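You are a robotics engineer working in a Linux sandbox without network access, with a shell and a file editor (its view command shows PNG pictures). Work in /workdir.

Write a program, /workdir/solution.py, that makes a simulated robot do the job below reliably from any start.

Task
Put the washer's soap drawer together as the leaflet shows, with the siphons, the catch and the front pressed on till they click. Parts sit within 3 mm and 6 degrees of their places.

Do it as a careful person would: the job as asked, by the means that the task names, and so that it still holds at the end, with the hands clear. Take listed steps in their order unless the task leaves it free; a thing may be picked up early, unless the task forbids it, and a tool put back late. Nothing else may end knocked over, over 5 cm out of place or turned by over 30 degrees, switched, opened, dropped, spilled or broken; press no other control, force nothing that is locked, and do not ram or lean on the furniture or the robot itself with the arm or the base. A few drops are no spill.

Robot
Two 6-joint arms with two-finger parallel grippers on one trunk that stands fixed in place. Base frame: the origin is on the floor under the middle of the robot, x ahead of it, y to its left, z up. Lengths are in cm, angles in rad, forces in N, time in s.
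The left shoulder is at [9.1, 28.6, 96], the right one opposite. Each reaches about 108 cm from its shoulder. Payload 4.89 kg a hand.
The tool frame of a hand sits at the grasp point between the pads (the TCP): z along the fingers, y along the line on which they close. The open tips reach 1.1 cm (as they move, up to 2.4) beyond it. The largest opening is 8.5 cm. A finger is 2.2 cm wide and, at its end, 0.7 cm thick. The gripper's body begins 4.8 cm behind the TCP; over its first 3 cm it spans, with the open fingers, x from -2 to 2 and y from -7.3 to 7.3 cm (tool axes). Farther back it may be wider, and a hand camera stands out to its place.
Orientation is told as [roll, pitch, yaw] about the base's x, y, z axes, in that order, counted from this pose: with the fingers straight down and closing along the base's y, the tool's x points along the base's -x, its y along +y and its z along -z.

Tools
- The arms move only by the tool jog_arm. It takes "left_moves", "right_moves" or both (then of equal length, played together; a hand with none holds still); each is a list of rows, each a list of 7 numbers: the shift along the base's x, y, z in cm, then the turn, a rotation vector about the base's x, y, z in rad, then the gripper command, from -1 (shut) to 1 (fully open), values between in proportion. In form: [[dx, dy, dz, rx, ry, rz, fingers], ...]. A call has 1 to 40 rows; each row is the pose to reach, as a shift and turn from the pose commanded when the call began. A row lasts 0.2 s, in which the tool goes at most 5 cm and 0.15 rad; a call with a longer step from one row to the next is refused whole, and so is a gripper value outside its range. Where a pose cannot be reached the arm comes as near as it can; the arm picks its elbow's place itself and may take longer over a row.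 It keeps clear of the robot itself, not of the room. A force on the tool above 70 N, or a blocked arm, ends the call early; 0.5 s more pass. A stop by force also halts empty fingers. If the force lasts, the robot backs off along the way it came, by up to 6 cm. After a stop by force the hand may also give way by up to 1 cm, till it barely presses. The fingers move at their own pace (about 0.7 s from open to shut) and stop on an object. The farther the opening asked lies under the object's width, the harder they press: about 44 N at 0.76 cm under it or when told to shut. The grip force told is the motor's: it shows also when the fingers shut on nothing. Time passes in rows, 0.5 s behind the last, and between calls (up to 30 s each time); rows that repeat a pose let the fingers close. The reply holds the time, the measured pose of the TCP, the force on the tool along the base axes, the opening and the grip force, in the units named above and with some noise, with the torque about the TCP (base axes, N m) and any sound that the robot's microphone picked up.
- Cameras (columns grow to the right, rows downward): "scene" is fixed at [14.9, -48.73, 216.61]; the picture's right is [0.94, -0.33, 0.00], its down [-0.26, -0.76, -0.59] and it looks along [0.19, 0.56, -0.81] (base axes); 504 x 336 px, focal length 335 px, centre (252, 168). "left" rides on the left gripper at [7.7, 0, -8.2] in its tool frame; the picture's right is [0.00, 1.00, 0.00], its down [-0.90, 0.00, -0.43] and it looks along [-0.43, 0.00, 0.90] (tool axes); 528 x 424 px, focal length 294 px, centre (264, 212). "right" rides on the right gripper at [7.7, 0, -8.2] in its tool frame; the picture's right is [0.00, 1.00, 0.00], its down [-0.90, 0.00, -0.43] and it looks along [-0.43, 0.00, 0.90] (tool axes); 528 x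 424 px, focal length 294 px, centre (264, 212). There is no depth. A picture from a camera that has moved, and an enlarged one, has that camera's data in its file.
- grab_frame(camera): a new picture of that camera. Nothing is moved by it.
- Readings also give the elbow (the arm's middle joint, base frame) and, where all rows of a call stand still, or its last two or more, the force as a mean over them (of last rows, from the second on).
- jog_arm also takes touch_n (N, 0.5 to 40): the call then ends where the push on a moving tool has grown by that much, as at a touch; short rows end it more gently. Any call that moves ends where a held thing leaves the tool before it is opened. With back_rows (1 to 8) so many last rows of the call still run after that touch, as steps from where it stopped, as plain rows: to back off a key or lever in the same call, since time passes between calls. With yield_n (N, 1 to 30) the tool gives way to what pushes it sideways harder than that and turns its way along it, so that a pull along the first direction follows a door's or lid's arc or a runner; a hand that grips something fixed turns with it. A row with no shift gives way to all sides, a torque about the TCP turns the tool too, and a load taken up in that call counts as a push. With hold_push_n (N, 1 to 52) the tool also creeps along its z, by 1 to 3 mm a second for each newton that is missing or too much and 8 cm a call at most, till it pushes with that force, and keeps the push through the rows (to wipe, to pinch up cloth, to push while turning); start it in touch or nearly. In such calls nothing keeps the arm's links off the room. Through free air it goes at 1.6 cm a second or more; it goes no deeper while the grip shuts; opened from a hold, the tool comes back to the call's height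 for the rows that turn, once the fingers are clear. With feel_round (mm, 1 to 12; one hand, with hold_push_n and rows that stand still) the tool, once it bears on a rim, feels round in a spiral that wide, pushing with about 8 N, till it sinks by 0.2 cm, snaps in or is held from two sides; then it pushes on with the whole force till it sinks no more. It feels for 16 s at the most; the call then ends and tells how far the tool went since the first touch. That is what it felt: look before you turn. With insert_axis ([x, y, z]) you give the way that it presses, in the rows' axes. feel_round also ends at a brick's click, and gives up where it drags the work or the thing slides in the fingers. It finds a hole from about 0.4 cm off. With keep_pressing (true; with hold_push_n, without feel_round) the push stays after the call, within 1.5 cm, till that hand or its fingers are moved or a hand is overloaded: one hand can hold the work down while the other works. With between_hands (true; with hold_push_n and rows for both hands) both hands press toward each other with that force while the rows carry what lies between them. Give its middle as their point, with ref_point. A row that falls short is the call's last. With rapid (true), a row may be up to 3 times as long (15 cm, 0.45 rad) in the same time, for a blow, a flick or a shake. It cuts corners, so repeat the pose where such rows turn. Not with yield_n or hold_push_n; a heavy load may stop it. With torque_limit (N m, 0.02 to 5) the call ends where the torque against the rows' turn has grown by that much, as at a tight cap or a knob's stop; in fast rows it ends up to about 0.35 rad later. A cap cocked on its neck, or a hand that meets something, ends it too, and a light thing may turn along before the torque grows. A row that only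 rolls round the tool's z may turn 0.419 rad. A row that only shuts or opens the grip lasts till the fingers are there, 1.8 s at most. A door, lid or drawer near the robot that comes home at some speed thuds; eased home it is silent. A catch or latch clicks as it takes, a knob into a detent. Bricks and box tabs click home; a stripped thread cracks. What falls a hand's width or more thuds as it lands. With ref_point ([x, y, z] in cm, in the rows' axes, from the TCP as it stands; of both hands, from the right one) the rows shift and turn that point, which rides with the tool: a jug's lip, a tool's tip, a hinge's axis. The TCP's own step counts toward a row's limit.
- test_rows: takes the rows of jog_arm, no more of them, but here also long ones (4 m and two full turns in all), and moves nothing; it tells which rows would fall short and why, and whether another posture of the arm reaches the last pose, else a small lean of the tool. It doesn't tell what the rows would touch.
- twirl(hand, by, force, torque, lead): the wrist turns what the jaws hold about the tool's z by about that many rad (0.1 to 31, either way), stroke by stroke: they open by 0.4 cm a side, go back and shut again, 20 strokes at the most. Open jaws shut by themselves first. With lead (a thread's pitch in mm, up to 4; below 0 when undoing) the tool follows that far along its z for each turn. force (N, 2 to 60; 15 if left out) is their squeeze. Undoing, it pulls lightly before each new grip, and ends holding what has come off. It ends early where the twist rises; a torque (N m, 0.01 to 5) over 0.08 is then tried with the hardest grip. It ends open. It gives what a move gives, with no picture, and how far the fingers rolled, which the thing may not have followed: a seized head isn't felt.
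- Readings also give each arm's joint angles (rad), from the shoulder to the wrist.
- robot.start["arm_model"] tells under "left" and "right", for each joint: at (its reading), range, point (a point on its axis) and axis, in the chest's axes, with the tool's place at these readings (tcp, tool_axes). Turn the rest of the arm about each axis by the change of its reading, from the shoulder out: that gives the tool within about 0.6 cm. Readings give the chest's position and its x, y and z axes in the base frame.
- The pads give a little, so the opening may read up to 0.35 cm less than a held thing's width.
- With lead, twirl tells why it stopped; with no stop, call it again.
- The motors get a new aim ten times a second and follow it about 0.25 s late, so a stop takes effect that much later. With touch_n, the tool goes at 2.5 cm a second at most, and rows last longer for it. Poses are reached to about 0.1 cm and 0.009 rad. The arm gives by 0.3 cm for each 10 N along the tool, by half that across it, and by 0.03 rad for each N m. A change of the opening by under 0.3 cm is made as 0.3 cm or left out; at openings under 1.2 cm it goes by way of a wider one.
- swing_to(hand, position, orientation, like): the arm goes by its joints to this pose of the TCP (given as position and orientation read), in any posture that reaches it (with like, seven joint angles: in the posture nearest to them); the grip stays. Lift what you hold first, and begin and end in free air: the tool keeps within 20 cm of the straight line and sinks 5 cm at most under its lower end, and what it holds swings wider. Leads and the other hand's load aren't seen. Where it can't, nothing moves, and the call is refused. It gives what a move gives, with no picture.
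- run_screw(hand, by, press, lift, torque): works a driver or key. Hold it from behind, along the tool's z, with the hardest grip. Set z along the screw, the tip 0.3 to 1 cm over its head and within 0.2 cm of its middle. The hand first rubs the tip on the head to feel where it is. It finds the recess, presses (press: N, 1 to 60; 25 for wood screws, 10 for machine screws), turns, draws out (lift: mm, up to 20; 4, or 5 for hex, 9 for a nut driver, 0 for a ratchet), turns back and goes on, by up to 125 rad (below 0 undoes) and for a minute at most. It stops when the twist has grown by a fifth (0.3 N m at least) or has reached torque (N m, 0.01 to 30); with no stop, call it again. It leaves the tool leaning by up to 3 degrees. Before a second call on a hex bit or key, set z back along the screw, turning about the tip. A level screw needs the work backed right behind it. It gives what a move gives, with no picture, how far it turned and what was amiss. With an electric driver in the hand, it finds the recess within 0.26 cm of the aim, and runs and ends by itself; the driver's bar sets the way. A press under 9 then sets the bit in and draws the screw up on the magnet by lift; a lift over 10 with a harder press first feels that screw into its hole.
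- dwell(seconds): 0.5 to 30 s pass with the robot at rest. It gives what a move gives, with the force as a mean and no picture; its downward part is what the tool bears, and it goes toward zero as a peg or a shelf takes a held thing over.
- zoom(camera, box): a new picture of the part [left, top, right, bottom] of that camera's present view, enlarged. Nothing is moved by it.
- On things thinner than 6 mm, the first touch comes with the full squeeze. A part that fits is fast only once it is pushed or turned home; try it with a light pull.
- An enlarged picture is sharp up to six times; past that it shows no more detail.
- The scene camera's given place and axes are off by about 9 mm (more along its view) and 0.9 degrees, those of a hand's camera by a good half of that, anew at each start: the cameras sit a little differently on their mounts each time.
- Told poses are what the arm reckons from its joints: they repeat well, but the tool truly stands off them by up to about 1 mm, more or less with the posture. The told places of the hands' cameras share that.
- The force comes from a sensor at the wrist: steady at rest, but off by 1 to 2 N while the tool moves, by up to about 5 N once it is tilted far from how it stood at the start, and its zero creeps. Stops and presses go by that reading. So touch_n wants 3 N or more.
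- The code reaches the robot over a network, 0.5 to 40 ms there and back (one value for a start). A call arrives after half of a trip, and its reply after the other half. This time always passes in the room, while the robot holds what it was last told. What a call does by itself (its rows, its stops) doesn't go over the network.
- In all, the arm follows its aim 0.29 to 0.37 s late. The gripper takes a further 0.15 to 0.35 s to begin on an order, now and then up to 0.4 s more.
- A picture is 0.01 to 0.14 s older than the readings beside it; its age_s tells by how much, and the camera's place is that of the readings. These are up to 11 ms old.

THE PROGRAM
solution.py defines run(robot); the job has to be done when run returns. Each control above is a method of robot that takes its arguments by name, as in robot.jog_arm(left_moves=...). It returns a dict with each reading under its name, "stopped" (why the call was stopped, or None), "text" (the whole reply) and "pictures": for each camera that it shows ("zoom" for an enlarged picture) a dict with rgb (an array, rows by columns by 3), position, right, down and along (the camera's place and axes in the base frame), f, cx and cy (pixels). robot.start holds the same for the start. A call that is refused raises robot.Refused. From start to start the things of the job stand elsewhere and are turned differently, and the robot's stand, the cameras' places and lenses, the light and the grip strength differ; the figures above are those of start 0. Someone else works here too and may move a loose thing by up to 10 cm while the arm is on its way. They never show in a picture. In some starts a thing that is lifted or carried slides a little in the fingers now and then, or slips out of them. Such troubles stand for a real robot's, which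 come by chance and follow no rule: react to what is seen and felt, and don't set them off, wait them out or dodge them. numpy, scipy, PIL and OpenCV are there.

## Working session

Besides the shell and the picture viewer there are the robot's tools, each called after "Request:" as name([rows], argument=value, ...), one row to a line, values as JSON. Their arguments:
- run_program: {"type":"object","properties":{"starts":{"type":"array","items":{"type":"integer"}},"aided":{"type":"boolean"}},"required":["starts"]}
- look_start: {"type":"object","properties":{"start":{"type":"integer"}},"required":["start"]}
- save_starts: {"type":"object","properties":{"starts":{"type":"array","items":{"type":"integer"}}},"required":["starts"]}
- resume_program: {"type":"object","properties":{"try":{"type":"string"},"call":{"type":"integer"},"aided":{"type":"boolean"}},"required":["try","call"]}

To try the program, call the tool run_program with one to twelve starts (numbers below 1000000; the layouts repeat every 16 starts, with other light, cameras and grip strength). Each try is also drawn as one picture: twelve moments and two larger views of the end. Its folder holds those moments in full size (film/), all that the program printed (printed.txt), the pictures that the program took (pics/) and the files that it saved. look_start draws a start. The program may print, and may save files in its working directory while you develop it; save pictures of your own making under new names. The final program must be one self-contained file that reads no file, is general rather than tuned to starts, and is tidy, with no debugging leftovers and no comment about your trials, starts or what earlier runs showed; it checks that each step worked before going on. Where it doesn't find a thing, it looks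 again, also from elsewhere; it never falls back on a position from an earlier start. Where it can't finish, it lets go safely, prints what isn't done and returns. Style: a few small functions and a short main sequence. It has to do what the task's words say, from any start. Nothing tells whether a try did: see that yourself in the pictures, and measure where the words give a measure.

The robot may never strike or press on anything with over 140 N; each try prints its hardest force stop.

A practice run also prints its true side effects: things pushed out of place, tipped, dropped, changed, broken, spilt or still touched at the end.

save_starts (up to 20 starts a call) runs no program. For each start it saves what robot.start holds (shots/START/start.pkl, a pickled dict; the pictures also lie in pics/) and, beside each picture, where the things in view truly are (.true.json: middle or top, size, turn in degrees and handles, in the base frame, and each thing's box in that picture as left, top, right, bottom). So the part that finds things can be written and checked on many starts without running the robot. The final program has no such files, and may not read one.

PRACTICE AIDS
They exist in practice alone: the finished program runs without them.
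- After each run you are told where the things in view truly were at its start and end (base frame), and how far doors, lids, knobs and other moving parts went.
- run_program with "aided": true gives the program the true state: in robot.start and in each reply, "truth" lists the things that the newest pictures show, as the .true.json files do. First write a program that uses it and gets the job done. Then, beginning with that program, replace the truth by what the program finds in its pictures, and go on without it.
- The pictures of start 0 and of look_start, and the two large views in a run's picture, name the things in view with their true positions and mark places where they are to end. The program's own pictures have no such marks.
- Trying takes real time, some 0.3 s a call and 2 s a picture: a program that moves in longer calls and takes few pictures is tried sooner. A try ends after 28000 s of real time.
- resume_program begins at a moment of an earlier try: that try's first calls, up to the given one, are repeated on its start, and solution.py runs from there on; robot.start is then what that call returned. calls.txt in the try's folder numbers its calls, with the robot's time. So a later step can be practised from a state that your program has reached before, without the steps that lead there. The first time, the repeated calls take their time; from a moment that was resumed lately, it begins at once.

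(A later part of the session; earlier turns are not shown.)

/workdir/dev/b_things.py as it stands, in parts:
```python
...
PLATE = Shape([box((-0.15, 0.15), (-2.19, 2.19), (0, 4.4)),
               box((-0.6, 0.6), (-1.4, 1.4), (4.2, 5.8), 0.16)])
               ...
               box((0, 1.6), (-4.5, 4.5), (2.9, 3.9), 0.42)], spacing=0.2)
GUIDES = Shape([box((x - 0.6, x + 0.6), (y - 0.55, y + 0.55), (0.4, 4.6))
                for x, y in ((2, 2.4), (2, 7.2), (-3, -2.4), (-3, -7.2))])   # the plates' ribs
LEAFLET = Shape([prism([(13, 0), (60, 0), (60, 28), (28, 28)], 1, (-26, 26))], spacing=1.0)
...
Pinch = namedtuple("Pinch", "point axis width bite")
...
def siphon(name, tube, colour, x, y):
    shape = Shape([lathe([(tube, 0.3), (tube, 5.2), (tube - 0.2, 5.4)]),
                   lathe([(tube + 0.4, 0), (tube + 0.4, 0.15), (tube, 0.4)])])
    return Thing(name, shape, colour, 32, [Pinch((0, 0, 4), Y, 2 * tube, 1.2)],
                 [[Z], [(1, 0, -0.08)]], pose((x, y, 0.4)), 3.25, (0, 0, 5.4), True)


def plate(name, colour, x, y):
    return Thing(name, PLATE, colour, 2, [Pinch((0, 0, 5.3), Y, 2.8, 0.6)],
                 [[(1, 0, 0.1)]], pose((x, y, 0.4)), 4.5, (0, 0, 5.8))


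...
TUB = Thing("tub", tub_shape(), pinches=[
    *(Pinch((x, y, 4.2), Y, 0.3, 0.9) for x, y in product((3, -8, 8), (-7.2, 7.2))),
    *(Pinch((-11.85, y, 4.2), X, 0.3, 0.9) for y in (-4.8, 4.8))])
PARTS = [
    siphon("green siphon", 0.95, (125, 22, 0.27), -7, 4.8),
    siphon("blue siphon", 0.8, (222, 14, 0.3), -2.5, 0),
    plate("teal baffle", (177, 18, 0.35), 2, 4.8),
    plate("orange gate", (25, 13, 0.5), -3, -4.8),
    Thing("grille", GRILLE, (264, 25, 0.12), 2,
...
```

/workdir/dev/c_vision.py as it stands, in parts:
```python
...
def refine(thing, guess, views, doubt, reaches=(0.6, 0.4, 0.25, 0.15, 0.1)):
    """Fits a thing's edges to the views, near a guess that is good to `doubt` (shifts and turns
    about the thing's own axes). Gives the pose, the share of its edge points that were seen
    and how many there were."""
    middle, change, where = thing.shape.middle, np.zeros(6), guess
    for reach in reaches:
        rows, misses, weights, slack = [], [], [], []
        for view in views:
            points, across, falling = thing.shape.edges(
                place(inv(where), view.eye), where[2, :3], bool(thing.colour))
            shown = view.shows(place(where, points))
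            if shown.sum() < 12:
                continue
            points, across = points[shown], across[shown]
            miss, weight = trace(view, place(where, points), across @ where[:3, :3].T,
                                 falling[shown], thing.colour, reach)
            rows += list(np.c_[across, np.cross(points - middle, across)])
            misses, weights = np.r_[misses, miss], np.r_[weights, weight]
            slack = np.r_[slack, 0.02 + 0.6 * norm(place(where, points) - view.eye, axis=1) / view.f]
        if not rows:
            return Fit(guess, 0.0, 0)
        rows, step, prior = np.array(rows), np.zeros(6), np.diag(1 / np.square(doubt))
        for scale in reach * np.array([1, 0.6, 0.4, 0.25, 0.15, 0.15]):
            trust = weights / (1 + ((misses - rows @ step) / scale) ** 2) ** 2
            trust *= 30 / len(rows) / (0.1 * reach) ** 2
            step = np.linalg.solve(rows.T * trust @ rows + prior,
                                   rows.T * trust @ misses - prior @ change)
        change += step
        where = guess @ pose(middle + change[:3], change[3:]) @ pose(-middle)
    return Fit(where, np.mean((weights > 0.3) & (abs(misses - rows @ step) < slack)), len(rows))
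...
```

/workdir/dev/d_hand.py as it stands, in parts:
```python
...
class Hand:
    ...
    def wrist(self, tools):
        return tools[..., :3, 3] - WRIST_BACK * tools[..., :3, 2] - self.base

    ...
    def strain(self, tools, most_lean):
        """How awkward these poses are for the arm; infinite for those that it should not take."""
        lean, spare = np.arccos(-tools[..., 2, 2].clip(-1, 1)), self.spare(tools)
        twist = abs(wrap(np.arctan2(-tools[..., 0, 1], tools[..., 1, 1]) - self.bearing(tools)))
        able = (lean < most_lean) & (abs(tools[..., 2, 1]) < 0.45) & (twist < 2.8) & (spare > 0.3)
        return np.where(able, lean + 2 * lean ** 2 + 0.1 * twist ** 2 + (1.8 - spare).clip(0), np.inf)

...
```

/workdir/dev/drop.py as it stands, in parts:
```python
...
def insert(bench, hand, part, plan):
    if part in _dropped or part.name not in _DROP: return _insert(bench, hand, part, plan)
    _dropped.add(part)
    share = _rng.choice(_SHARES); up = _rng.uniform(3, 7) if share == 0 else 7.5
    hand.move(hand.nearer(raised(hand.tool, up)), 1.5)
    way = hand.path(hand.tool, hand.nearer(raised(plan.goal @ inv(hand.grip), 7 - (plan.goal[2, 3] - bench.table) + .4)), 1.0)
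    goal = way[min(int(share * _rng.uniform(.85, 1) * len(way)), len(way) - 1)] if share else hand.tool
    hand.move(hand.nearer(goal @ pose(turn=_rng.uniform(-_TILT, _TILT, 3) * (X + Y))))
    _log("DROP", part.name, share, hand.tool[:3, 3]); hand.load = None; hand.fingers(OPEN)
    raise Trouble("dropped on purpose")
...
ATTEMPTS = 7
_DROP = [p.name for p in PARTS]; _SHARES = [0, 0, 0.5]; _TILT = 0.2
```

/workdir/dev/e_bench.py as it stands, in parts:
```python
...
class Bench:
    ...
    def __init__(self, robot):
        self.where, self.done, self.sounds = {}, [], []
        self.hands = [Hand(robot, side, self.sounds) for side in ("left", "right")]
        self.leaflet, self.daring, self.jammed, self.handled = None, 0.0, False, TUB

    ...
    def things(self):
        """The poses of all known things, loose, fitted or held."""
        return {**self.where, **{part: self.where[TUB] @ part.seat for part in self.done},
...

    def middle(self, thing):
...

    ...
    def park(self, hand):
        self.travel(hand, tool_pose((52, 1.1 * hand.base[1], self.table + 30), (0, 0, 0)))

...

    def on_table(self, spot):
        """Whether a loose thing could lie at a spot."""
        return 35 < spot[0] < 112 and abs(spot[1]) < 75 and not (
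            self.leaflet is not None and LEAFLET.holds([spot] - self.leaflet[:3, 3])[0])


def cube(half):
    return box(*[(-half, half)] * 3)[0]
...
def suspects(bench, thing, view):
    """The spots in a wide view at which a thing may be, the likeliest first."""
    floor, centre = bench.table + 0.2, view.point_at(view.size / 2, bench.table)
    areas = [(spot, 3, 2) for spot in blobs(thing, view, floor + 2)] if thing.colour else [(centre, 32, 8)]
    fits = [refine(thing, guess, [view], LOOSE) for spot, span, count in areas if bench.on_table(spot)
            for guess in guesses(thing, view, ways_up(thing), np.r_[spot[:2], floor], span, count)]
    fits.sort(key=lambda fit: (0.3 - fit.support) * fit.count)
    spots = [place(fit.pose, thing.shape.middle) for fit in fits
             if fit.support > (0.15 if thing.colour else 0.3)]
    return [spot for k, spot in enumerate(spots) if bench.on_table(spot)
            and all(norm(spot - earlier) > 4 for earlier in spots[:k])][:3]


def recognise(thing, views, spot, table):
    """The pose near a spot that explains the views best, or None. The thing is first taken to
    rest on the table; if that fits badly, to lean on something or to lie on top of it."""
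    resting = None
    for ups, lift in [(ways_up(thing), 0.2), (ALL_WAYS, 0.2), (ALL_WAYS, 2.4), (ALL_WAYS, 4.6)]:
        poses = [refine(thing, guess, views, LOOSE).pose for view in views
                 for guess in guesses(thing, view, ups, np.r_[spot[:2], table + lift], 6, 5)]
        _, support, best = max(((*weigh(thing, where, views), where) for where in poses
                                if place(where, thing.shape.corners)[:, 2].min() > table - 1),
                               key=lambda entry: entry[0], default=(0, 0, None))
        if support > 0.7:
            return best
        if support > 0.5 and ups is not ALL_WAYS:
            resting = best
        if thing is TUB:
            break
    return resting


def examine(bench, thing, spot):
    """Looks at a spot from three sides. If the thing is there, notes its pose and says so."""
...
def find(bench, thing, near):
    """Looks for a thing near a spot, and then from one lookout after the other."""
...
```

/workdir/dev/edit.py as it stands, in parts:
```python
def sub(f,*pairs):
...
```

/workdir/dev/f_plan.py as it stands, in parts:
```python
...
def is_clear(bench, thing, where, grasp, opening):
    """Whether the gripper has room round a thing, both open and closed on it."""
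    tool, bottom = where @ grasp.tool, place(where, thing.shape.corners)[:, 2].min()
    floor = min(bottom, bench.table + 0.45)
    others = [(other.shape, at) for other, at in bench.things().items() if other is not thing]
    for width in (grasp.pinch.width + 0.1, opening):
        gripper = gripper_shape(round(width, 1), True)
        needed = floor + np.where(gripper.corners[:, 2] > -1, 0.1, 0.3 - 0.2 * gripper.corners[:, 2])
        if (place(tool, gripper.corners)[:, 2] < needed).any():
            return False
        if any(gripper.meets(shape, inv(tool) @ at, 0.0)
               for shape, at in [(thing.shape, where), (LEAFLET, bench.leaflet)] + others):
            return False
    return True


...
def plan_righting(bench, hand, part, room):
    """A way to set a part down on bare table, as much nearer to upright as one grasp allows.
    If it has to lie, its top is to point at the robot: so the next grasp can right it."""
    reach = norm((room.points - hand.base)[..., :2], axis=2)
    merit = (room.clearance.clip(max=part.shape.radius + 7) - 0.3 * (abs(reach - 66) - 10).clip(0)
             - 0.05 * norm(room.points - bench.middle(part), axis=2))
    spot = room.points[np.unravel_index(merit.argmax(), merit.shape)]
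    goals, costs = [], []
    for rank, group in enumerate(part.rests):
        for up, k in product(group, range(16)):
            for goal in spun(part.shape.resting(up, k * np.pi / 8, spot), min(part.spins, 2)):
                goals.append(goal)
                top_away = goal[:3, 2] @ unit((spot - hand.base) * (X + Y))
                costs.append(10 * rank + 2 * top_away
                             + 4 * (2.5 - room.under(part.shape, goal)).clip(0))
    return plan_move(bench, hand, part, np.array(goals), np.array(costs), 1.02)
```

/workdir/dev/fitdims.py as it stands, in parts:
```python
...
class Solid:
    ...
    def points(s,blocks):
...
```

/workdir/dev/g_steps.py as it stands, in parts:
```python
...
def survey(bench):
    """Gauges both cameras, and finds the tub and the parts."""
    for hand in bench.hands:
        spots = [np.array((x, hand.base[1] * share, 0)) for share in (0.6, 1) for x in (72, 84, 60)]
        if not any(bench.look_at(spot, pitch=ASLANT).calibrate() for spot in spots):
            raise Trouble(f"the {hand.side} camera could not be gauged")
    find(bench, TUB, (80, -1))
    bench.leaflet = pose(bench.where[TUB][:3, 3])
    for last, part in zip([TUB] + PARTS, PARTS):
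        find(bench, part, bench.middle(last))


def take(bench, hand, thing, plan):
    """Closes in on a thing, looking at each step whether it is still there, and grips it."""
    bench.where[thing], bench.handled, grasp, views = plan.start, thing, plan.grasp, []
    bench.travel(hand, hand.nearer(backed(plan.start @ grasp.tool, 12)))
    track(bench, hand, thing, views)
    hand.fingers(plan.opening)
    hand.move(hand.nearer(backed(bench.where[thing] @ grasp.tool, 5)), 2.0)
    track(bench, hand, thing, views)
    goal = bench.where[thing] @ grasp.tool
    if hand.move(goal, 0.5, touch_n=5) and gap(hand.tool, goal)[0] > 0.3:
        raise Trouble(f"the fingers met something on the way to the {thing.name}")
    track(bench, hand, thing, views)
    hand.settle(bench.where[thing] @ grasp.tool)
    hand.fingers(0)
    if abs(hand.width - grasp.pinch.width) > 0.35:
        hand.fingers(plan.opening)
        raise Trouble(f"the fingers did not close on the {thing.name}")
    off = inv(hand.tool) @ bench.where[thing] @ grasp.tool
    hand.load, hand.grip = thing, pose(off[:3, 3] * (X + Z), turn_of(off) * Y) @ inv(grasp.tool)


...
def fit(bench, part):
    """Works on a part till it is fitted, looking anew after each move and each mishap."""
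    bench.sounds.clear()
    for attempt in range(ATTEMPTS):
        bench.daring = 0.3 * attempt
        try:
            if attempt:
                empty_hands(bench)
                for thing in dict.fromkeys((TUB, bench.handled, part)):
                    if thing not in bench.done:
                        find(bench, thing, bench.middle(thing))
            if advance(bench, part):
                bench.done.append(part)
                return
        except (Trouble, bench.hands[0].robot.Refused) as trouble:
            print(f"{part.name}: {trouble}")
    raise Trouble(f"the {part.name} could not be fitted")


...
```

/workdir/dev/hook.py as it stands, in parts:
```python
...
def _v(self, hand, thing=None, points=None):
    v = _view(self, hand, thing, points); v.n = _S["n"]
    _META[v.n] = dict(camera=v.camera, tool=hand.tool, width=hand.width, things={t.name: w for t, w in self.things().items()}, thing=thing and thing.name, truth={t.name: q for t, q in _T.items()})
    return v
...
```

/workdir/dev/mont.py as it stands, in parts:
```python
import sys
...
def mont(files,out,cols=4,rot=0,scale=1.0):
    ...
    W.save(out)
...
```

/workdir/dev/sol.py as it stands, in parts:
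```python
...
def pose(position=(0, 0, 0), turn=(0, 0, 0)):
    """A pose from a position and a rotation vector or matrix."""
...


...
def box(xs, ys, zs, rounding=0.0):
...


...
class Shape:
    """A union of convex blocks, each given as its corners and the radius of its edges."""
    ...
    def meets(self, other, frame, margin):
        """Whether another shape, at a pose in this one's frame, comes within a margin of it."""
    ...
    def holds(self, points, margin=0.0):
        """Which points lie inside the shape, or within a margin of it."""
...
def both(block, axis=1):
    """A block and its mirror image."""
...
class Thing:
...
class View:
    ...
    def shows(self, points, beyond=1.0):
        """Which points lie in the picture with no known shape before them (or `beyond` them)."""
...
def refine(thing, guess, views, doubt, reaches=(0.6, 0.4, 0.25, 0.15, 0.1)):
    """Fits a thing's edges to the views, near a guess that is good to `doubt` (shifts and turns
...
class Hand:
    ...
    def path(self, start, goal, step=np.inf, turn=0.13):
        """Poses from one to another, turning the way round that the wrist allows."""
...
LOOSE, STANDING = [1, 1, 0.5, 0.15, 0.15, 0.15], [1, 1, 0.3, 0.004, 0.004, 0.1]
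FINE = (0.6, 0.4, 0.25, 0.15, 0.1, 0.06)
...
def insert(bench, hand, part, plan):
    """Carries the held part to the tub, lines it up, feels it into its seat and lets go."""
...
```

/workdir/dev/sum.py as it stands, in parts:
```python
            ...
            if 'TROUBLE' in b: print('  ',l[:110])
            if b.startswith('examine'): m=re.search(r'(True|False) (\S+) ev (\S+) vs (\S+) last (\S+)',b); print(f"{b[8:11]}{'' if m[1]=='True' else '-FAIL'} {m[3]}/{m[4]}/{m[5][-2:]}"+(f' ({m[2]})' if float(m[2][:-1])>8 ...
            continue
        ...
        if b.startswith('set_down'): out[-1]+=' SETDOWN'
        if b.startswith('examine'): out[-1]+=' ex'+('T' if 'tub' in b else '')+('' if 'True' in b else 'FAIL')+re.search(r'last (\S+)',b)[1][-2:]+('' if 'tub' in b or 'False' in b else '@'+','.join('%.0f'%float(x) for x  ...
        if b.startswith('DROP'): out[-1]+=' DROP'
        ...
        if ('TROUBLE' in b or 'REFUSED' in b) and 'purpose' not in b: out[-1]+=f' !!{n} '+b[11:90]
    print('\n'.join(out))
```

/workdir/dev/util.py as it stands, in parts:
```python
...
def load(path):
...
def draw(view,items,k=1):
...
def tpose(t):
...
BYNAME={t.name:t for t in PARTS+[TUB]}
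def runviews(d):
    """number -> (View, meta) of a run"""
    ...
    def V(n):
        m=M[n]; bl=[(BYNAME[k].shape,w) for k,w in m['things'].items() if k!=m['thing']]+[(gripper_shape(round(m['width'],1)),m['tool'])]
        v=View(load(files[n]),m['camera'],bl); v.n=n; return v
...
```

```bash
cd /workdir && for f in runs/01[1-9]*/log.txt runs/02*/log.txt; do grep -H -B1 "left the tool" $f | cut -c1-150; done; grep -l "left the tool" runs/011*/*.txt; awk -F'[][]' '$2+0>=975 && $2+0<=982' runs/020_start76/log.txt | cut -c1-270; python3 dev/mont.py /tmp/m.png 4 0 0.72 $(ls runs/020_start76/ov/*siphon_ex.jpg | sed -n '11p') $(ls runs/020_start72/ov/*siphon_ex.jpg | sed -n '8p;17p') $(ls runs/020_start76/ov/6*gate_ex.jpg | sed -n '2p') $(ls runs/020_start76/ov/*front_ex.jpg | sed -n '5p') $(ls runs/020_start72/ov/633*) $(python3 - <<'EOF'
import sys;sys.path.insert(0,'dev')
from util import *
M,V=runviews('runs/020_start76'); ns=[n for n in sorted(M) if M[n]['thing']=='teal baffle' and 425<n<463]
for i,n in enumerate(ns[:1]+ns[5:6]): cv2.imwrite(f'/tmp/w{i}.png',V(n).rgb[...,::-1]); print(f'/tmp/w{i}.png')
EOF
)
```

```text
runs/011_start29/log.txt-REL drawer front shut [ 0.  -0.5 -4.3] [74.7, -28.3, 77.8] 270 0 tub [73.7, 3.9, 76.5]
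runs/011_start29/log.txt:r lift 216.6 [ 75.14 -28.32  86.14] F [0.2, 0.6, -0.5] T [-0.11, 0.04, -0.01] w 0.0 34.3 stopped in row 2 (right hand): the h
runs/011_start44/log.txt-REL drawer front lift4 [ 0.  -0.5 -4.2] [79.6, -39.4, 81.8] -90 1 tub [75.4, -6.7, 76.5]
runs/011_start44/log.txt:r lift 207.8 [ 80.07 -39.23  93.96] F [-0.2, -0.4, 0.2] T [0.07, -0.04, -0.03] w 0.0 33.9 stopped in row 4 (right hand): the 
runs/016_start33/log.txt-[410   470] set_down
runs/016_start33/log.txt:[411   471]     jog r 6 [ 79.16 -39.76  88.6 ] [-0.012, 0.003, -1.538] F [-1.1, 1.0, -1.3] w 0.0  stopped in row 5 (right han
runs/019_start76/log.txt-[170   297] insert green siphon
runs/019_start76/log.txt:[171   299]     jog l 7 [62.31  3.1  87.6 ] [0.0, 0.004, -0.618] F [-0.3, 0.3, 0.4] w 0.0  stopped in row 7 (left hand): the 
runs/011_start29/log.txt
runs/011_start44/log.txt
[975  1792]     jog r 15 [58.25 13.86 78.23] [0.005, 0.787, 1.965] F [0.3, 3.8, 2.3] w 2.12   
[976  1794]     jog r 12 [58.21 13.89 77.79] [0.003, 0.811, 1.967] F [0.9, 2.8, 3.4] w 2.12 {'touch_n': 4} stopped in row 6 (right hand): the force on the tool changed 
[977  1795]     jog r 2 [58.2  13.88 77.78] [-0.005, 0.796, 1.96] F [1.0, 3.2, 3.7] w 2.92   
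[978  1796]     jog r 5 [57.1  16.5  80.57] [-0.005, 0.796, 1.96] F [0.7, 3.1, 2.7] w 2.95   
[978  1796] empty_hands
[979  1798]     jog r 5 [55.99 19.13 83.4 ] [-0.005, 0.796, 1.96] F [0.8, 3.7, 2.9] w 2.95   
[979  1798] find tub
[980  1799]     jog r 3 [55.99 19.15 85.69] [-0.005, 0.796, 1.96] F [0.5, 3.5, 2.5] w 2.95   right hand out of reach, approached as far as the arm can: row 2 (row 2: the arm would meet the other arm; sho 
[981  1800]     jog r 22 [56.   19.15 85.69] [-0.005, 0.796, 1.96] F [0.5, 3.4, 2.6] w 2.95   right hand out of reach, approached as far as the arm can: row 1 (row 1: the arm would meet the other arm; sho 
[981  1800] TROUBLE in find the right arm does not reach
[981  1800] empty_hands
[982  1801]     jog r 5 [56.   19.15 85.7 ] [-0.005, 0.796, 1.96] F [0.6, 3.1, 2.7] w 2.95   right hand out of reach, approached as far as the arm can: row 1 (row 1: the arm would meet the other arm; sho 
[982  1801] TROUBLE in empty_hands the right arm does not reach
[982  1801] empty_handsls: cannot access 'runs/020_start72/ov/633*': No such file or directory
[ WARN:0@0.386] global loadsave.cpp:1063 imwrite_ Unsupported depth image for selected encoder is fallbacked to CV_8U.
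```

View /tmp/m.png

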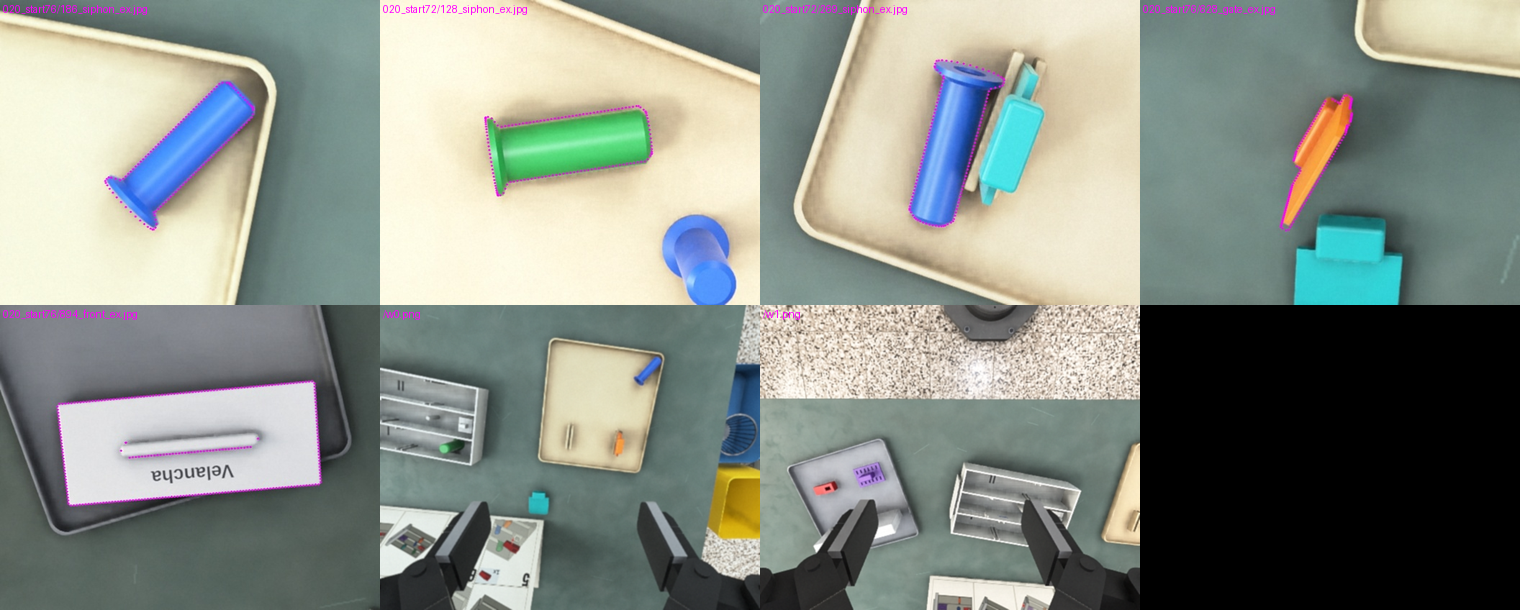

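```bash
cd /workdir && awk -F'[][]' '$2+0>=134 && $2+0<=139' runs/020_start72/log.txt | cut -c1-200; python3 - <<'EOF'
import json,glob
seen={}
for f in sorted(glob.glob('/workdir/shots/*/pics/*scene.true.json'))[:16]:
    T=json.load(open(f)); T=T if isinstance(T,list) else T.get('things',T)
    D={t['name']:t for t in T}
    if not seen:
        for k in D:
            if 'tray' in k or 'leaf' in k: print(D[k])
    seen[1]=1
    import numpy as np
    def rel(a,b):
        if a not in D or b not in D: return None
        y=np.radians(D[b]['yaw']); d=np.subtract(D[a]['centre'],D[b]['centre']); return np.round([d[0]*np.cos(y)+d[1]*np.sin(y),-d[0]*np.sin(y)+d[1]*np.cos(y)],1).tolist()
    print(f.split('/')[-3],rel('teal baffle','siphon tray'),rel('orange gate','siphon tray'),rel('green siphon','siphon tray'),rel('drawer front','drawer front tray'),rel('release catch','drawer front tray'),[D[k].get('size') for k in D if 'tray' in k], np.subtract(D['drawer leaflet']['centre'],D['dispenser drawer tub']['centre']).round().tolist() if 'drawer leaflet' in D else '')
EOF
```

```text
[134   249]     jog l 20 [64.84 47.93 85.34] [-0.255, 0.806, 1.532] F [2.4, 1.9, -0.6] w 8.53   
[135   249]   track green siphon 0.81 0.82 single-joint [-0.05 -0.01 -0.04] [68.22 37.12 75.12] yaw 171.8 up [ 0.94  0.33 -0.09] ERR [-0.08 -0.18 -0.38] truth yaw 179.0 tilt 93
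[136   251]     jog l 2 [64.85 47.91 85.35] [-0.255, 0.805, 1.531] F [2.2, 1.8, -0.4] w 2.67   
[137   252]     jog l 5 [65.79 42.89 79.66] [-0.499, 0.822, 1.33] F [2.1, 3.1, -0.5] w 2.67   
[138   252]   track green siphon 0.77 0.71 single-joint [-0.15 -0.02 -0.12] [68.19 37.24 75.3 ] yaw -179.2 up [ 0.82  0.57 -0.07] ERR [-0.11 -0.06 -0.2 ] truth yaw 179.0 tilt 93
[139   255]     jog l 11 [66.67 40.3  77.5 ] [-0.744, 0.717, 1.194] F [3.2, 1.3, 1.4] w 2.65 {'touch_n': 5} stopped in row 9 (left hand): the force on the tool changed  
[139   255] TROUBLE in take the fingers met something on the way to the green siphon
[139   255] empty_hands
{'name': 'siphon tray', 'centre': [89.2, 44.9, 74.9], 'size': [22.0, 24.0, 1.8], 'yaw': -91.0, 'tilt': 0, 'foot_top_z': [74.0, 75.8], 'box': [294, 138, 351, 179]}
0 [5.0, 6.0] [-5.0, 5.9] [5.1, -5.5] None None [[22.0, 24.0, 1.8]] 
1 [4.9, 6.0] [-5.1, 6.0] [4.9, -5.5] [-0.0, 4.9] [5.2, -5.0] [[22.0, 24.0, 1.8], [22.0, 24.0, 1.4]] 
10 [5.1, 6.0] [-4.9, 6.0] [5.0, -5.6] [0.0, 5.0] [5.3, -5.0] [[22.0, 24.0, 1.8], [22.0, 24.0, 1.4]] 
11 [5.0, 6.1] [-5.0, 6.1] [5.0, -5.5] [-0.0, 5.0] [5.4, -4.9] [[22.0, 24.0, 1.8], [22.0, 24.0, 1.4]] 
12 [5.0, 6.0] [-5.0, 6.0] [4.9, -5.5] [0.0, 4.9] [5.3, -5.1] [[22.0, 24.0, 1.4], [22.0, 24.0, 1.8]] 
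13 [5.1, 5.9] [-5.0, 6.0] [5.0, -5.5] [0.1, 4.9] [5.4, -5.0] [[22.0, 24.0, 1.8], [22.0, 24.0, 1.4]] 
14 [5.0, 6.0] [-5.0, 6.0] [4.9, -5.5] [-0.0, 4.9] [5.2, -4.9] [[22.0, 24.0, 1.8], [22.0, 24.0, 1.4]] 
15 [5.0, 6.0] [-5.0, 6.0] [5.1, -5.4] None None [[22.0, 24.0, 1.8]] 
2 [4.9, 6.0] [-5.1, 6.0] [5.0, -5.4] [0.0, 5.0] [5.3, -5.0] [[22.0, 24.0, 1.4], [22.0, 24.0, 1.8]] 
3 [5.1, 5.9] [-4.9, 6.0] [5.0, -5.5] [-0.0, 5.0] [5.3, -5.0] [[22.0, 24.0, 1.8], [22.0, 24.0, 1.4]] 
4 [5.1, 6.0] [-5.0, 6.1] [5.0, -5.5] [-0.0, 4.9] [5.3, -5.1] [[22.0, 24.0, 1.4], [22.0, 24.0, 1.8]] 
5 [4.9, 5.9] [-5.1, 5.9] [5.0, -5.5] None None [[22.0, 24.0, 1.8]] 
6 [5.0, 6.0] [-5.0, 6.1] [5.0, -5.5] [0.0, 4.9] [5.3, -5.0] [[22.0, 24.0, 1.8], [22.0, 24.0, 1.4]] 
7 None None None None None [] 
8 [4.9, 6.0] [-5.1, 6.0] [5.0, -5.5] [0.0, 5.0] [5.3, -5.0] [[22.0, 24.0, 1.8], [22.0, 24.0, 1.4]] 
9 [5.0, 6.0] [-5.0, 6.0] [5.1, -5.5] [0.0, 4.9] [5.3, -5.0] [[22.0, 24.0, 1.8], [22.0, 24.0, 1.4]] 
```

```bash
cd /workdir/dev && cat > v6.py <<'EOF'
from util import *
def tray_shape(t=.4,h=1.4,r=.15,c=1.2):
    b=both(box((11-t,11),(c-12,12-c),(0,h),r),0)+both(box((c-11,11-c),(12-t,12),(0,h),r))
    return Shape(b,.3)
def rack(a=.25,b=.65,l=2.2): return Shape(both(box((a,b),(-l,l),(0,1.4)),0))
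data=[]
for d in sorted(glob.glob('../runs/018_*')+glob.glob('../runs/020_*')):
    M,V=runviews(d)
    for th,off in(('teal baffle',(-5,-6,-.4)),('grille',(5.1,5,-.4))):
        n=[n for n in sorted(M) if M[n]['thing']==th and 'tag' not in M[n] and n<130 and th in M[n]['truth']]
        n=[k for k in n if V(k).shows(np.array([M[k]['truth'][th]['centre']]))[0]][-1]
        data.append((V(n),tpose(M[n]['truth'][th])@pose(off)))
if __name__=='__main__':
    for t in(.3,.4,.5):
        for r in(0,.14):
            th=Thing('t',tray_shape(t,1.4,r)); F=[refine(th,g,[v],STANDING,FINE) for v,g in data]
            print(t,r,np.round([f.support for f in F],2),np.round(np.mean([f.pose[2,3] for f in F]),2))
    th=Thing('t',tray_shape()); ims=[draw(v,[(th,refine(th,g,[v],STANDING,FINE).pose)],2)[100:650,300:900] for v,g in data[:2]]
    M,V=runviews('../runs/018_start72')
    for n in [n for n in sorted(M) if M[n]['thing']=='teal baffle' and M[n].get('tag')=='ex'][:2]+[n for n in sorted(M) if M[n]['thing']=='teal baffle' and 176<n<190][:2]:
        v=V(n); p=BYNAME['teal baffle']; w=refine(p,tpose(M[n]['truth']['teal baffle']),[v],STANDING).pose; ims.append(draw(v,[(Thing('r',rack()),w)]))
    mont(ims,'/tmp/m.png',3)
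EOF
python3 v6.py
```

```text
0.3 0 [0.68 0.87 0.8  0.81 0.74 0.78 0.69 0.88 0.65 0.82] 73.99
0.3 0.14 [0.6  0.71 0.65 0.65 0.53 0.61 0.59 0.74 0.55 0.7 ] 73.96
0.4 0 [0.83 0.81 0.79 0.81 0.8  0.75 0.83 0.85 0.81 0.88] 74.14
0.4 0.14 [0.82 0.87 0.78 0.82 0.82 0.76 0.82 0.87 0.74 0.89] 74.17
0.5 0 [0.62 0.67 0.72 0.69 0.58 0.57 0.61 0.64 0.71 0.71] 74.3
0.5 0.14 [0.68 0.85 0.72 0.83 0.65 0.8  0.73 0.84 0.75 0.85] 74.29
```

View /tmp/m.png

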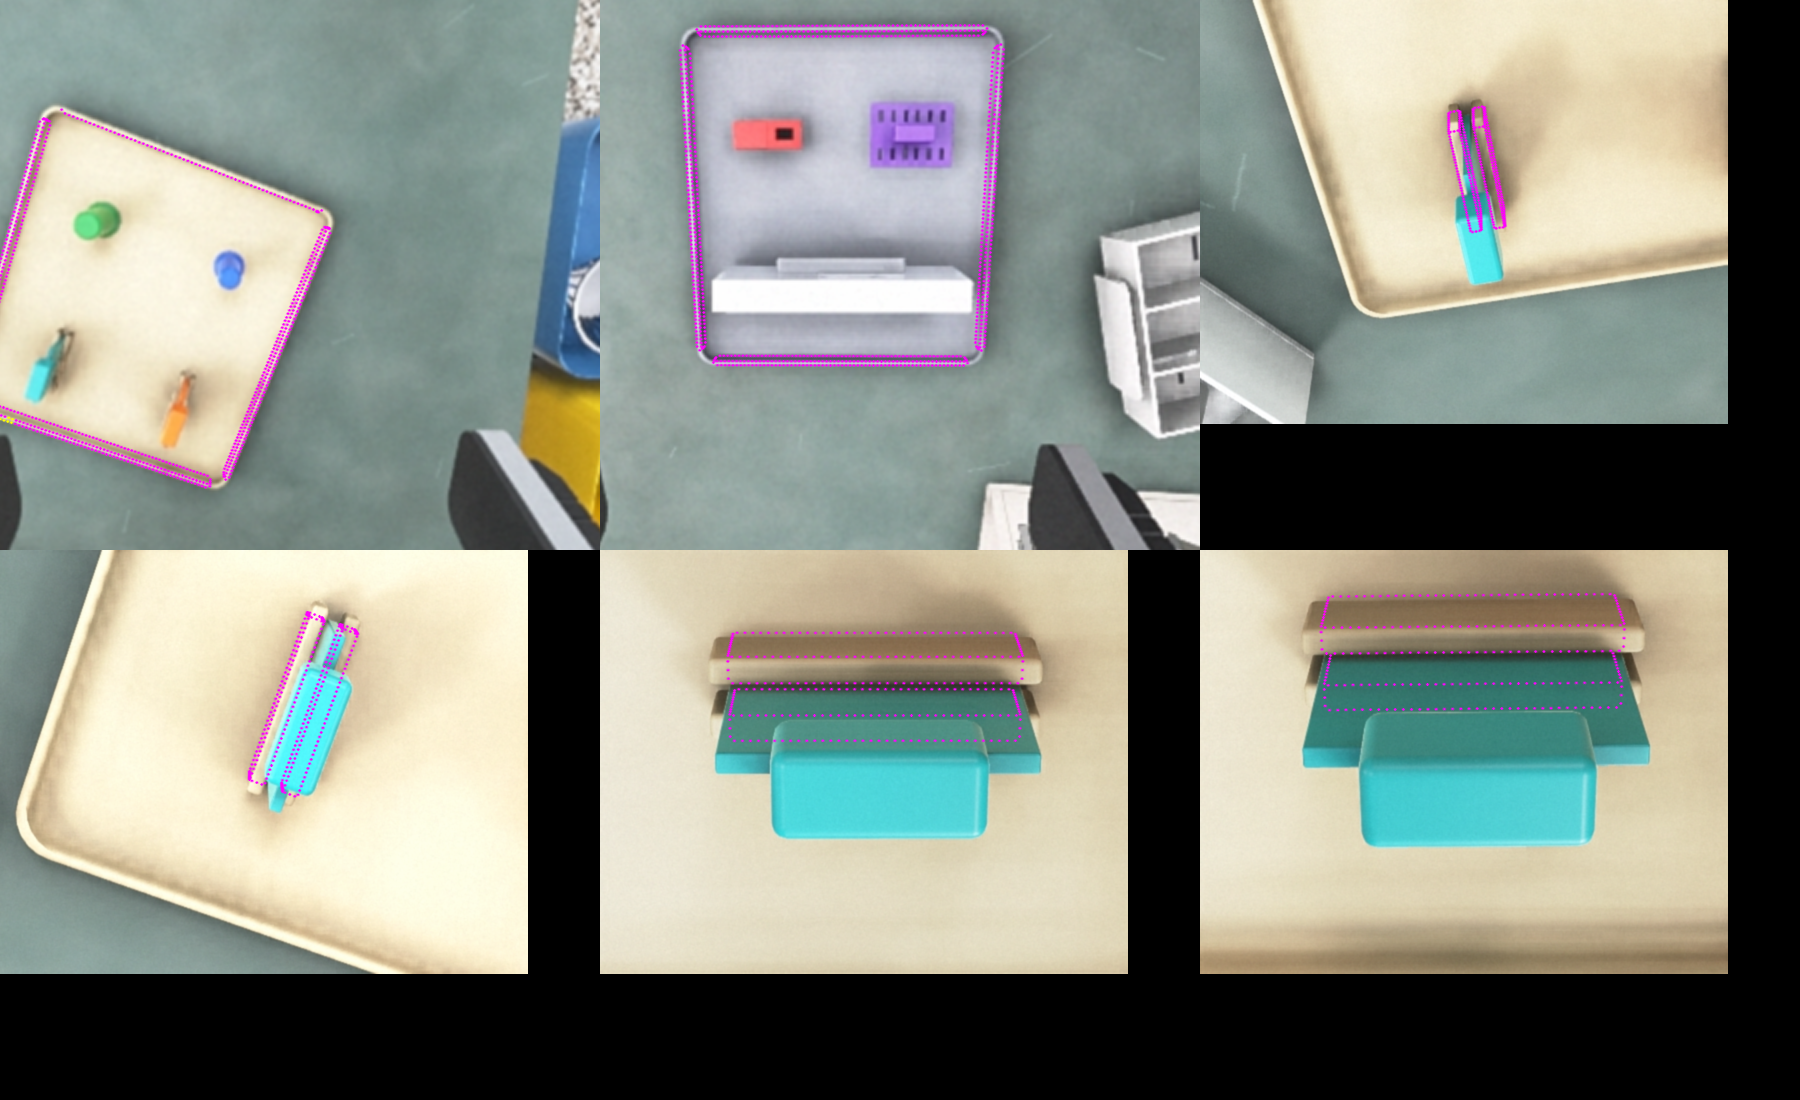

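```bash
cd /workdir/dev && python3 - <<'EOF'
from edit import *
sub('b_things.py','''GUIDES = Shape(''','''TRAY = Shape([*both(box((10.6, 11), (-10.8, 10.8), (0, 1.4), 0.14), axis=0),
              *both(box((-9.8, 9.8), (11.6, 12), (0, 1.4), 0.14))], spacing=0.3)
RACK = Shape([box((-0.65, 0.65), (-2.5, 2.5), (0, 1.4))], spacing=0.3)
GUIDES = Shape(''',
'''    return Thing(name, shape, colour, 32, [Pinch((0, 0, 4), Y, 2 * tube, 1.2)],
                 [[Z], [(1, 0, -0.08)]], pose((x, y, 0.4)), 3.25, (0, 0, 5.4), True)''',
'''    pinches = [Pinch((0, 0, 4), Y, 2 * tube, 1.2), Pinch((0, 0, 2.2), Y, 2 * tube, 0.6),
               Pinch((0, 0, 2.7), Z, 5.4, 0.6)]
    return Thing(name, shape, colour, 32, pinches, [[Z], [(1, 0, -0.08)]],
                 pose((x, y, 0.4)), 3.25, (0, 0, 5.4), True)''',
'''    return Thing(name, PLATE, colour, 2, [Pinch((0, 0, 5.3), Y, 2.8, 0.6)],
                 [[(1, 0, 0.1)]], pose((x, y, 0.4)), 4.5, (0, 0, 5.8))''',
'''    pinches = [Pinch((0, 0, 5.3), Y, 2.8, 0.6), Pinch((0, 0, 5.3), X, 1.2, 0.6),
               Pinch((0, 0, 3), Y, 4.38, 0.6), Pinch((0, 0, 1), Y, 4.38, 0.6)]
    return Thing(name, PLATE, colour, 2, pinches, [[(1, 0, 0.1)]],
                 pose((x, y, 0.4)), 4.5, (0, 0, 5.8))''')
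sub('c_vision.py','''    middle, change, where = thing.shape.middle, np.zeros(6), guess
''','''    middle, change, where = thing.shape.middle, np.zeros(6), guess
    prior = np.diag(1 / np.square([*doubt[:5], 1e-4 if thing.spins > 2 else doubt[5]]))
''','''rows, step, prior = np.array(rows), np.zeros(6), np.diag(1 / np.square(doubt))''','''rows, step = np.array(rows), np.zeros(6)''')
sub('d_hand.py','''        able = (lean < most_lean) & (abs(tools[..., 2, 1]) < 0.45) & (twist < 2.8) & (spare > 0.3)
''','''        across = -np.sign(self.base[1]) * (self.wrist(tools) + self.base)[..., 1]
        able = ((lean < most_lean) & (abs(tools[..., 2, 1]) < 0.45) & (twist < 2.8)
                & (spare > 0.3) & (across < 24))
''')
sub('e_bench.py','''self.leaflet, self.daring, self.jammed, self.handled = None, 0.0, False, TUB''','''self.leaflet, self.daring, self.jammed = None, 0.0, False''',
'''(52, 1.1 * hand.base[1], self.table + 30)''','''(48, 1.3 * hand.base[1], self.table + 30)''',
'''
    def on_table(self, spot):
        """Whether a loose thing could lie at a spot."""
        return 35 < spot[0] < 112 and abs(spot[1]) < 75 and not (
            self.leaflet is not None and LEAFLET.holds([spot] - self.leaflet[:3, 3])[0])

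''','''

def on_table(spot):
    return 35 < spot[0] < 112 and abs(spot[1]) < 75

''','''for spot, span, count in areas if bench.on_table(spot)''','''for spot, span, count in areas if on_table(spot)''',
'''enumerate(spots) if bench.on_table(spot)''','''enumerate(spots) if on_table(spot)''',
'''        if thing is TUB:
            break''','''        if thing not in PARTS:
            break''')
sub('f_plan.py','''    for width in (grasp.pinch.width + 0.1, opening):''','''    others += [(thing.shape, where), (LEAFLET, pose(np.maximum(bench.leaflet, where[:3, 3] - (9, 99, 99))))]
    for width in (grasp.pinch.width + 0.1, opening):''','''        if any(gripper.meets(shape, inv(tool) @ at, 0.0)
               for shape, at in [(thing.shape, where), (LEAFLET, bench.leaflet)] + others):''','''        if any(gripper.meets(shape, inv(tool) @ at, 0.0) for shape, at in others):''',
'''             - 0.05 * norm(room.points - bench.middle(part), axis=2))''','''             - 0.05 * norm(room.points - bench.middle(part), axis=2)
             + 0.3 * (room.points[..., 1] * np.sign(hand.base[1]) + 3).clip(max=0))''')
sub('g_steps.py','''    bench.where[thing], bench.handled, grasp, views = plan.start, thing, plan.grasp, []
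''','''    bench.where[thing], grasp, views = plan.start, plan.grasp, []
''','''    bench.leaflet = pose(bench.where[TUB][:3, 3])
    for last, part in zip([TUB] + PARTS, PARTS):
        find(bench, part, bench.middle(last))
''','''    bench.leaflet = bench.where[TUB][:3, 3]
    for last, part in zip([TUB] + PARTS, PARTS):
        find(bench, part, bench.middle(last))
    for plate in PARTS[2:4]:
        bench.where[Thing("rack", RACK)] = bench.where[plate]
    for parts in (PARTS[:4], PARTS[4:]):
        examine(bench, Thing("tray", TRAY), np.mean([bench.middle(part) for part in parts], 0))


def look_again(bench, part):
    """Finds the tub anew, and a part with the loose ones that lay near it."""
    near = [other for other in PARTS if other not in bench.done
            and norm(bench.middle(other) - bench.middle(part)) < 18]
    for thing in [TUB] + near:
        find(bench, thing, bench.middle(thing))
''','''                for thing in dict.fromkeys((TUB, bench.handled, part)):
                    if thing not in bench.done:
                        find(bench, thing, bench.middle(thing))
''','''                look_again(bench, part)
''','''"""Gauges both cameras, and finds the tub and the parts."""''','''"""Gauges both cameras, and finds the tub, the parts and the trays in which they stand."""''')
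sub('util.py','''bl=[(BYNAME[k].shape,w) for k,w in m['things'].items() if k!=m['thing']]''','''bl=[(BYNAME[k].shape if k in BYNAME else {'tray':TRAY,'rack':RACK}[k.rstrip('0123456789')],w) for k,w in m['things'].items() if k.rstrip('0123456789')!=m['thing']]''')
sub('hook.py','''things={t.name: w for t, w in self.things().items()}''','''things={t.name + (str(k) if t.name in ("tray", "rack") else ""): w for k, (t, w) in enumerate(self.things().items())}''')
sub('sum.py','''        if b.startswith('examine'): out[-1]+=''','''        if b.startswith('examine') and 'True' in b and out[-1].split()[1][:3] not in b[8:12]: continue
        if b.startswith('examine'): out[-1]+=''',"""'front' in b and m[1]=='True' else""","""0 else""","""    print('\\n'.join(out))""","""    print('\\n'+'\\n'.join(out).replace('the fingers met something on the way to the','MET'))""")
sub('drop.py','_SHARES = [0, 0, 0.5]; _TILT = 0.2','_SHARES = [0, 0, 0, 0.5]; _TILT = 0.08','_rng.uniform(3, 7)','_rng.uniform(3, 9)')
EOF
cd .. && dev/build.sh hook drop
```

```text
(no output)
```

Request:
run_program(starts=[77,78], aided=true)

```text
start 77: the program ran to its end; ended at 2319 s after 1274 calls; force stops 0; side effects: none; picture: runs/021_start77/film.png
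truly, at the start (base frame, cm): dispenser drawer tub middle [73.5, 4.0, 76.5], turned -109.0 degrees; orange gate middle [77.4, 43.7, 77.3], turned -107.0 degrees; teal baffle middle [74.4, 34.1, 77.3], turned -107.0 degrees; softener grille middle [65.1, -22.6, 75.7], turned -94.0 degrees; blue siphon middle [66.4, 47.1, 77.1], turned -107.0 degrees; green siphon middle [63.5, 37.5, 77.1], turned -107.0 degrees; release catch middle [64.4, -32.9, 75.2], turned -94.0 degrees; drawer front middle [74.7, -28.3, 77.8], turned 176.0 degrees; siphon tray middle [70.2, 40.7, 74.9], turned -107.0 degrees; drawer front tray middle [69.8, -27.9, 74.7], turned -94.0 degrees
truly, at the end (base frame, cm): dispenser drawer tub middle [73.7, 4.0, 76.5], turned -110.0 degrees; orange gate middle [70.4, 8.8, 77.3], turned 70.0 degrees; teal baffle middle [78.2, 33.2, 76.7], turned -101.0 degrees; softener grille middle [70.9, -3.8, 78.9], turned -110.0 degrees; blue siphon middle [74.7, 6.7, 77.1], turned -150.0 degrees; green siphon middle [80.7, 9.3, 77.1], turned -138.0 degrees; release catch middle [57.4, 17.8, 74.7], turned -23.0 degrees; drawer front middle [98.4, -46.0, 82.5], turned 60.0 degrees; siphon tray middle [70.2, 40.7, 74.9], turned -107.0 degrees
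green siphon: dropped on purpose
blue siphon: dropped on purpose
teal baffle: dropped on purpose
teal baffle: the teal baffle cannot be gripped as it lies
teal baffle: the teal baffle cannot be gripped as it lies
teal baffle: the teal baffle cannot be gripped as it lies
teal baffle: the teal baffle cannot be gripped as it lies
teal baffle: the teal baffle cannot be gripped as it lies
teal baffle: the teal baffle cannot be gripped as it lies
FAILED the teal baffle could not be fitted
orange gate: dropped on purpose
grille: dropped on purpose
catch: dropped on purpose
FAILED the catch could not be fitted
front: dropped on purpose
front: the right arm does not reach
front: the right arm does not reach
front: the right arm does not reach
front: the right arm does not reach
front: the right arm does not reach
FAILED the front could not be fitted
Not fitted: teal baffle, catch, front

start 78: the program ran to its end; ended at 6593 s after 2244 calls; force stops 0; side effects: sd gate on the floor; sd front on the floor; picture: runs/021_start78/film.png
truly, at the start (base frame, cm): dispenser drawer tub middle [88.3, -0.8, 76.5], turned -88.0 degrees; orange gate middle [93.1, 35.9, 77.3], turned -97.0 degrees; teal baffle middle [91.8, 26.0, 77.3], turned -97.0 degrees; softener grille middle [82.5, -28.3, 75.7], turned -103.0 degrees; green siphon middle [80.4, 27.5, 77.1], turned -97.0 degrees; release catch middle [80.3, -38.3, 75.2], turned -103.0 degrees; drawer front middle [91.1, -35.4, 77.8], turned 167.0 degrees; drawer front tray middle [86.3, -34.3, 74.7], turned -103.0 degrees
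truly, at the end (base frame, cm): dispenser drawer tub middle [79.4, -1.0, 76.5], turned -85.0 degrees; orange gate middle [25.2, 18.8, 0.4], turned 34.0 degrees; teal baffle middle [84.1, 26.7, 77.3], turned -99.0 degrees; softener grille middle [80.1, -9.3, 78.9], turned -86.0 degrees; blue siphon middle [79.1, 1.9, 77.1], turned 93.0 degrees; green siphon middle [83.6, 6.8, 77.1], turned -30.0 degrees; release catch middle [68.6, -31.6, 74.7], turned 0.0 degrees; drawer front middle [49.8, -5.3, 3.4], turned 144.0 degrees
green siphon: dropped on purpose
blue siphon: dropped on purpose
teal baffle: dropped on purpose
teal baffle: the teal baffle cannot be gripped as it lies
teal baffle: the teal baffle cannot be gripped as it lies
teal baffle: the teal baffle cannot be gripped as it lies
teal baffle: the teal baffle cannot be gripped as it lies
teal baffle: the teal baffle cannot be gripped as it lies
teal baffle: the teal baffle cannot be gripped as it lies
FAILED the teal baffle could not be fitted
orange gate: dropped on purpose
orange gate: the teal baffle is nowhere to be seen
orange gate: the teal baffle is nowhere to be seen
orange gate: the teal baffle is nowhere to be seen
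orange gate: the orange gate is nowhere to be seen
orange gate: the teal baffle is nowhere to be seen
orange gate: the teal baffle is nowhere to be seen
FAILED the orange gate could not be fitted
grille: dropped on purpose
catch: dropped on purpose
FAILED the catch could not be fitted
front: dropped on purpose
front: the front is nowhere to be seen
front: the front is nowhere to be seen
front: the front is nowhere to be seen
FAILED the front could not be fitted
Not fitted: teal baffle, orange gate, catch, front
```

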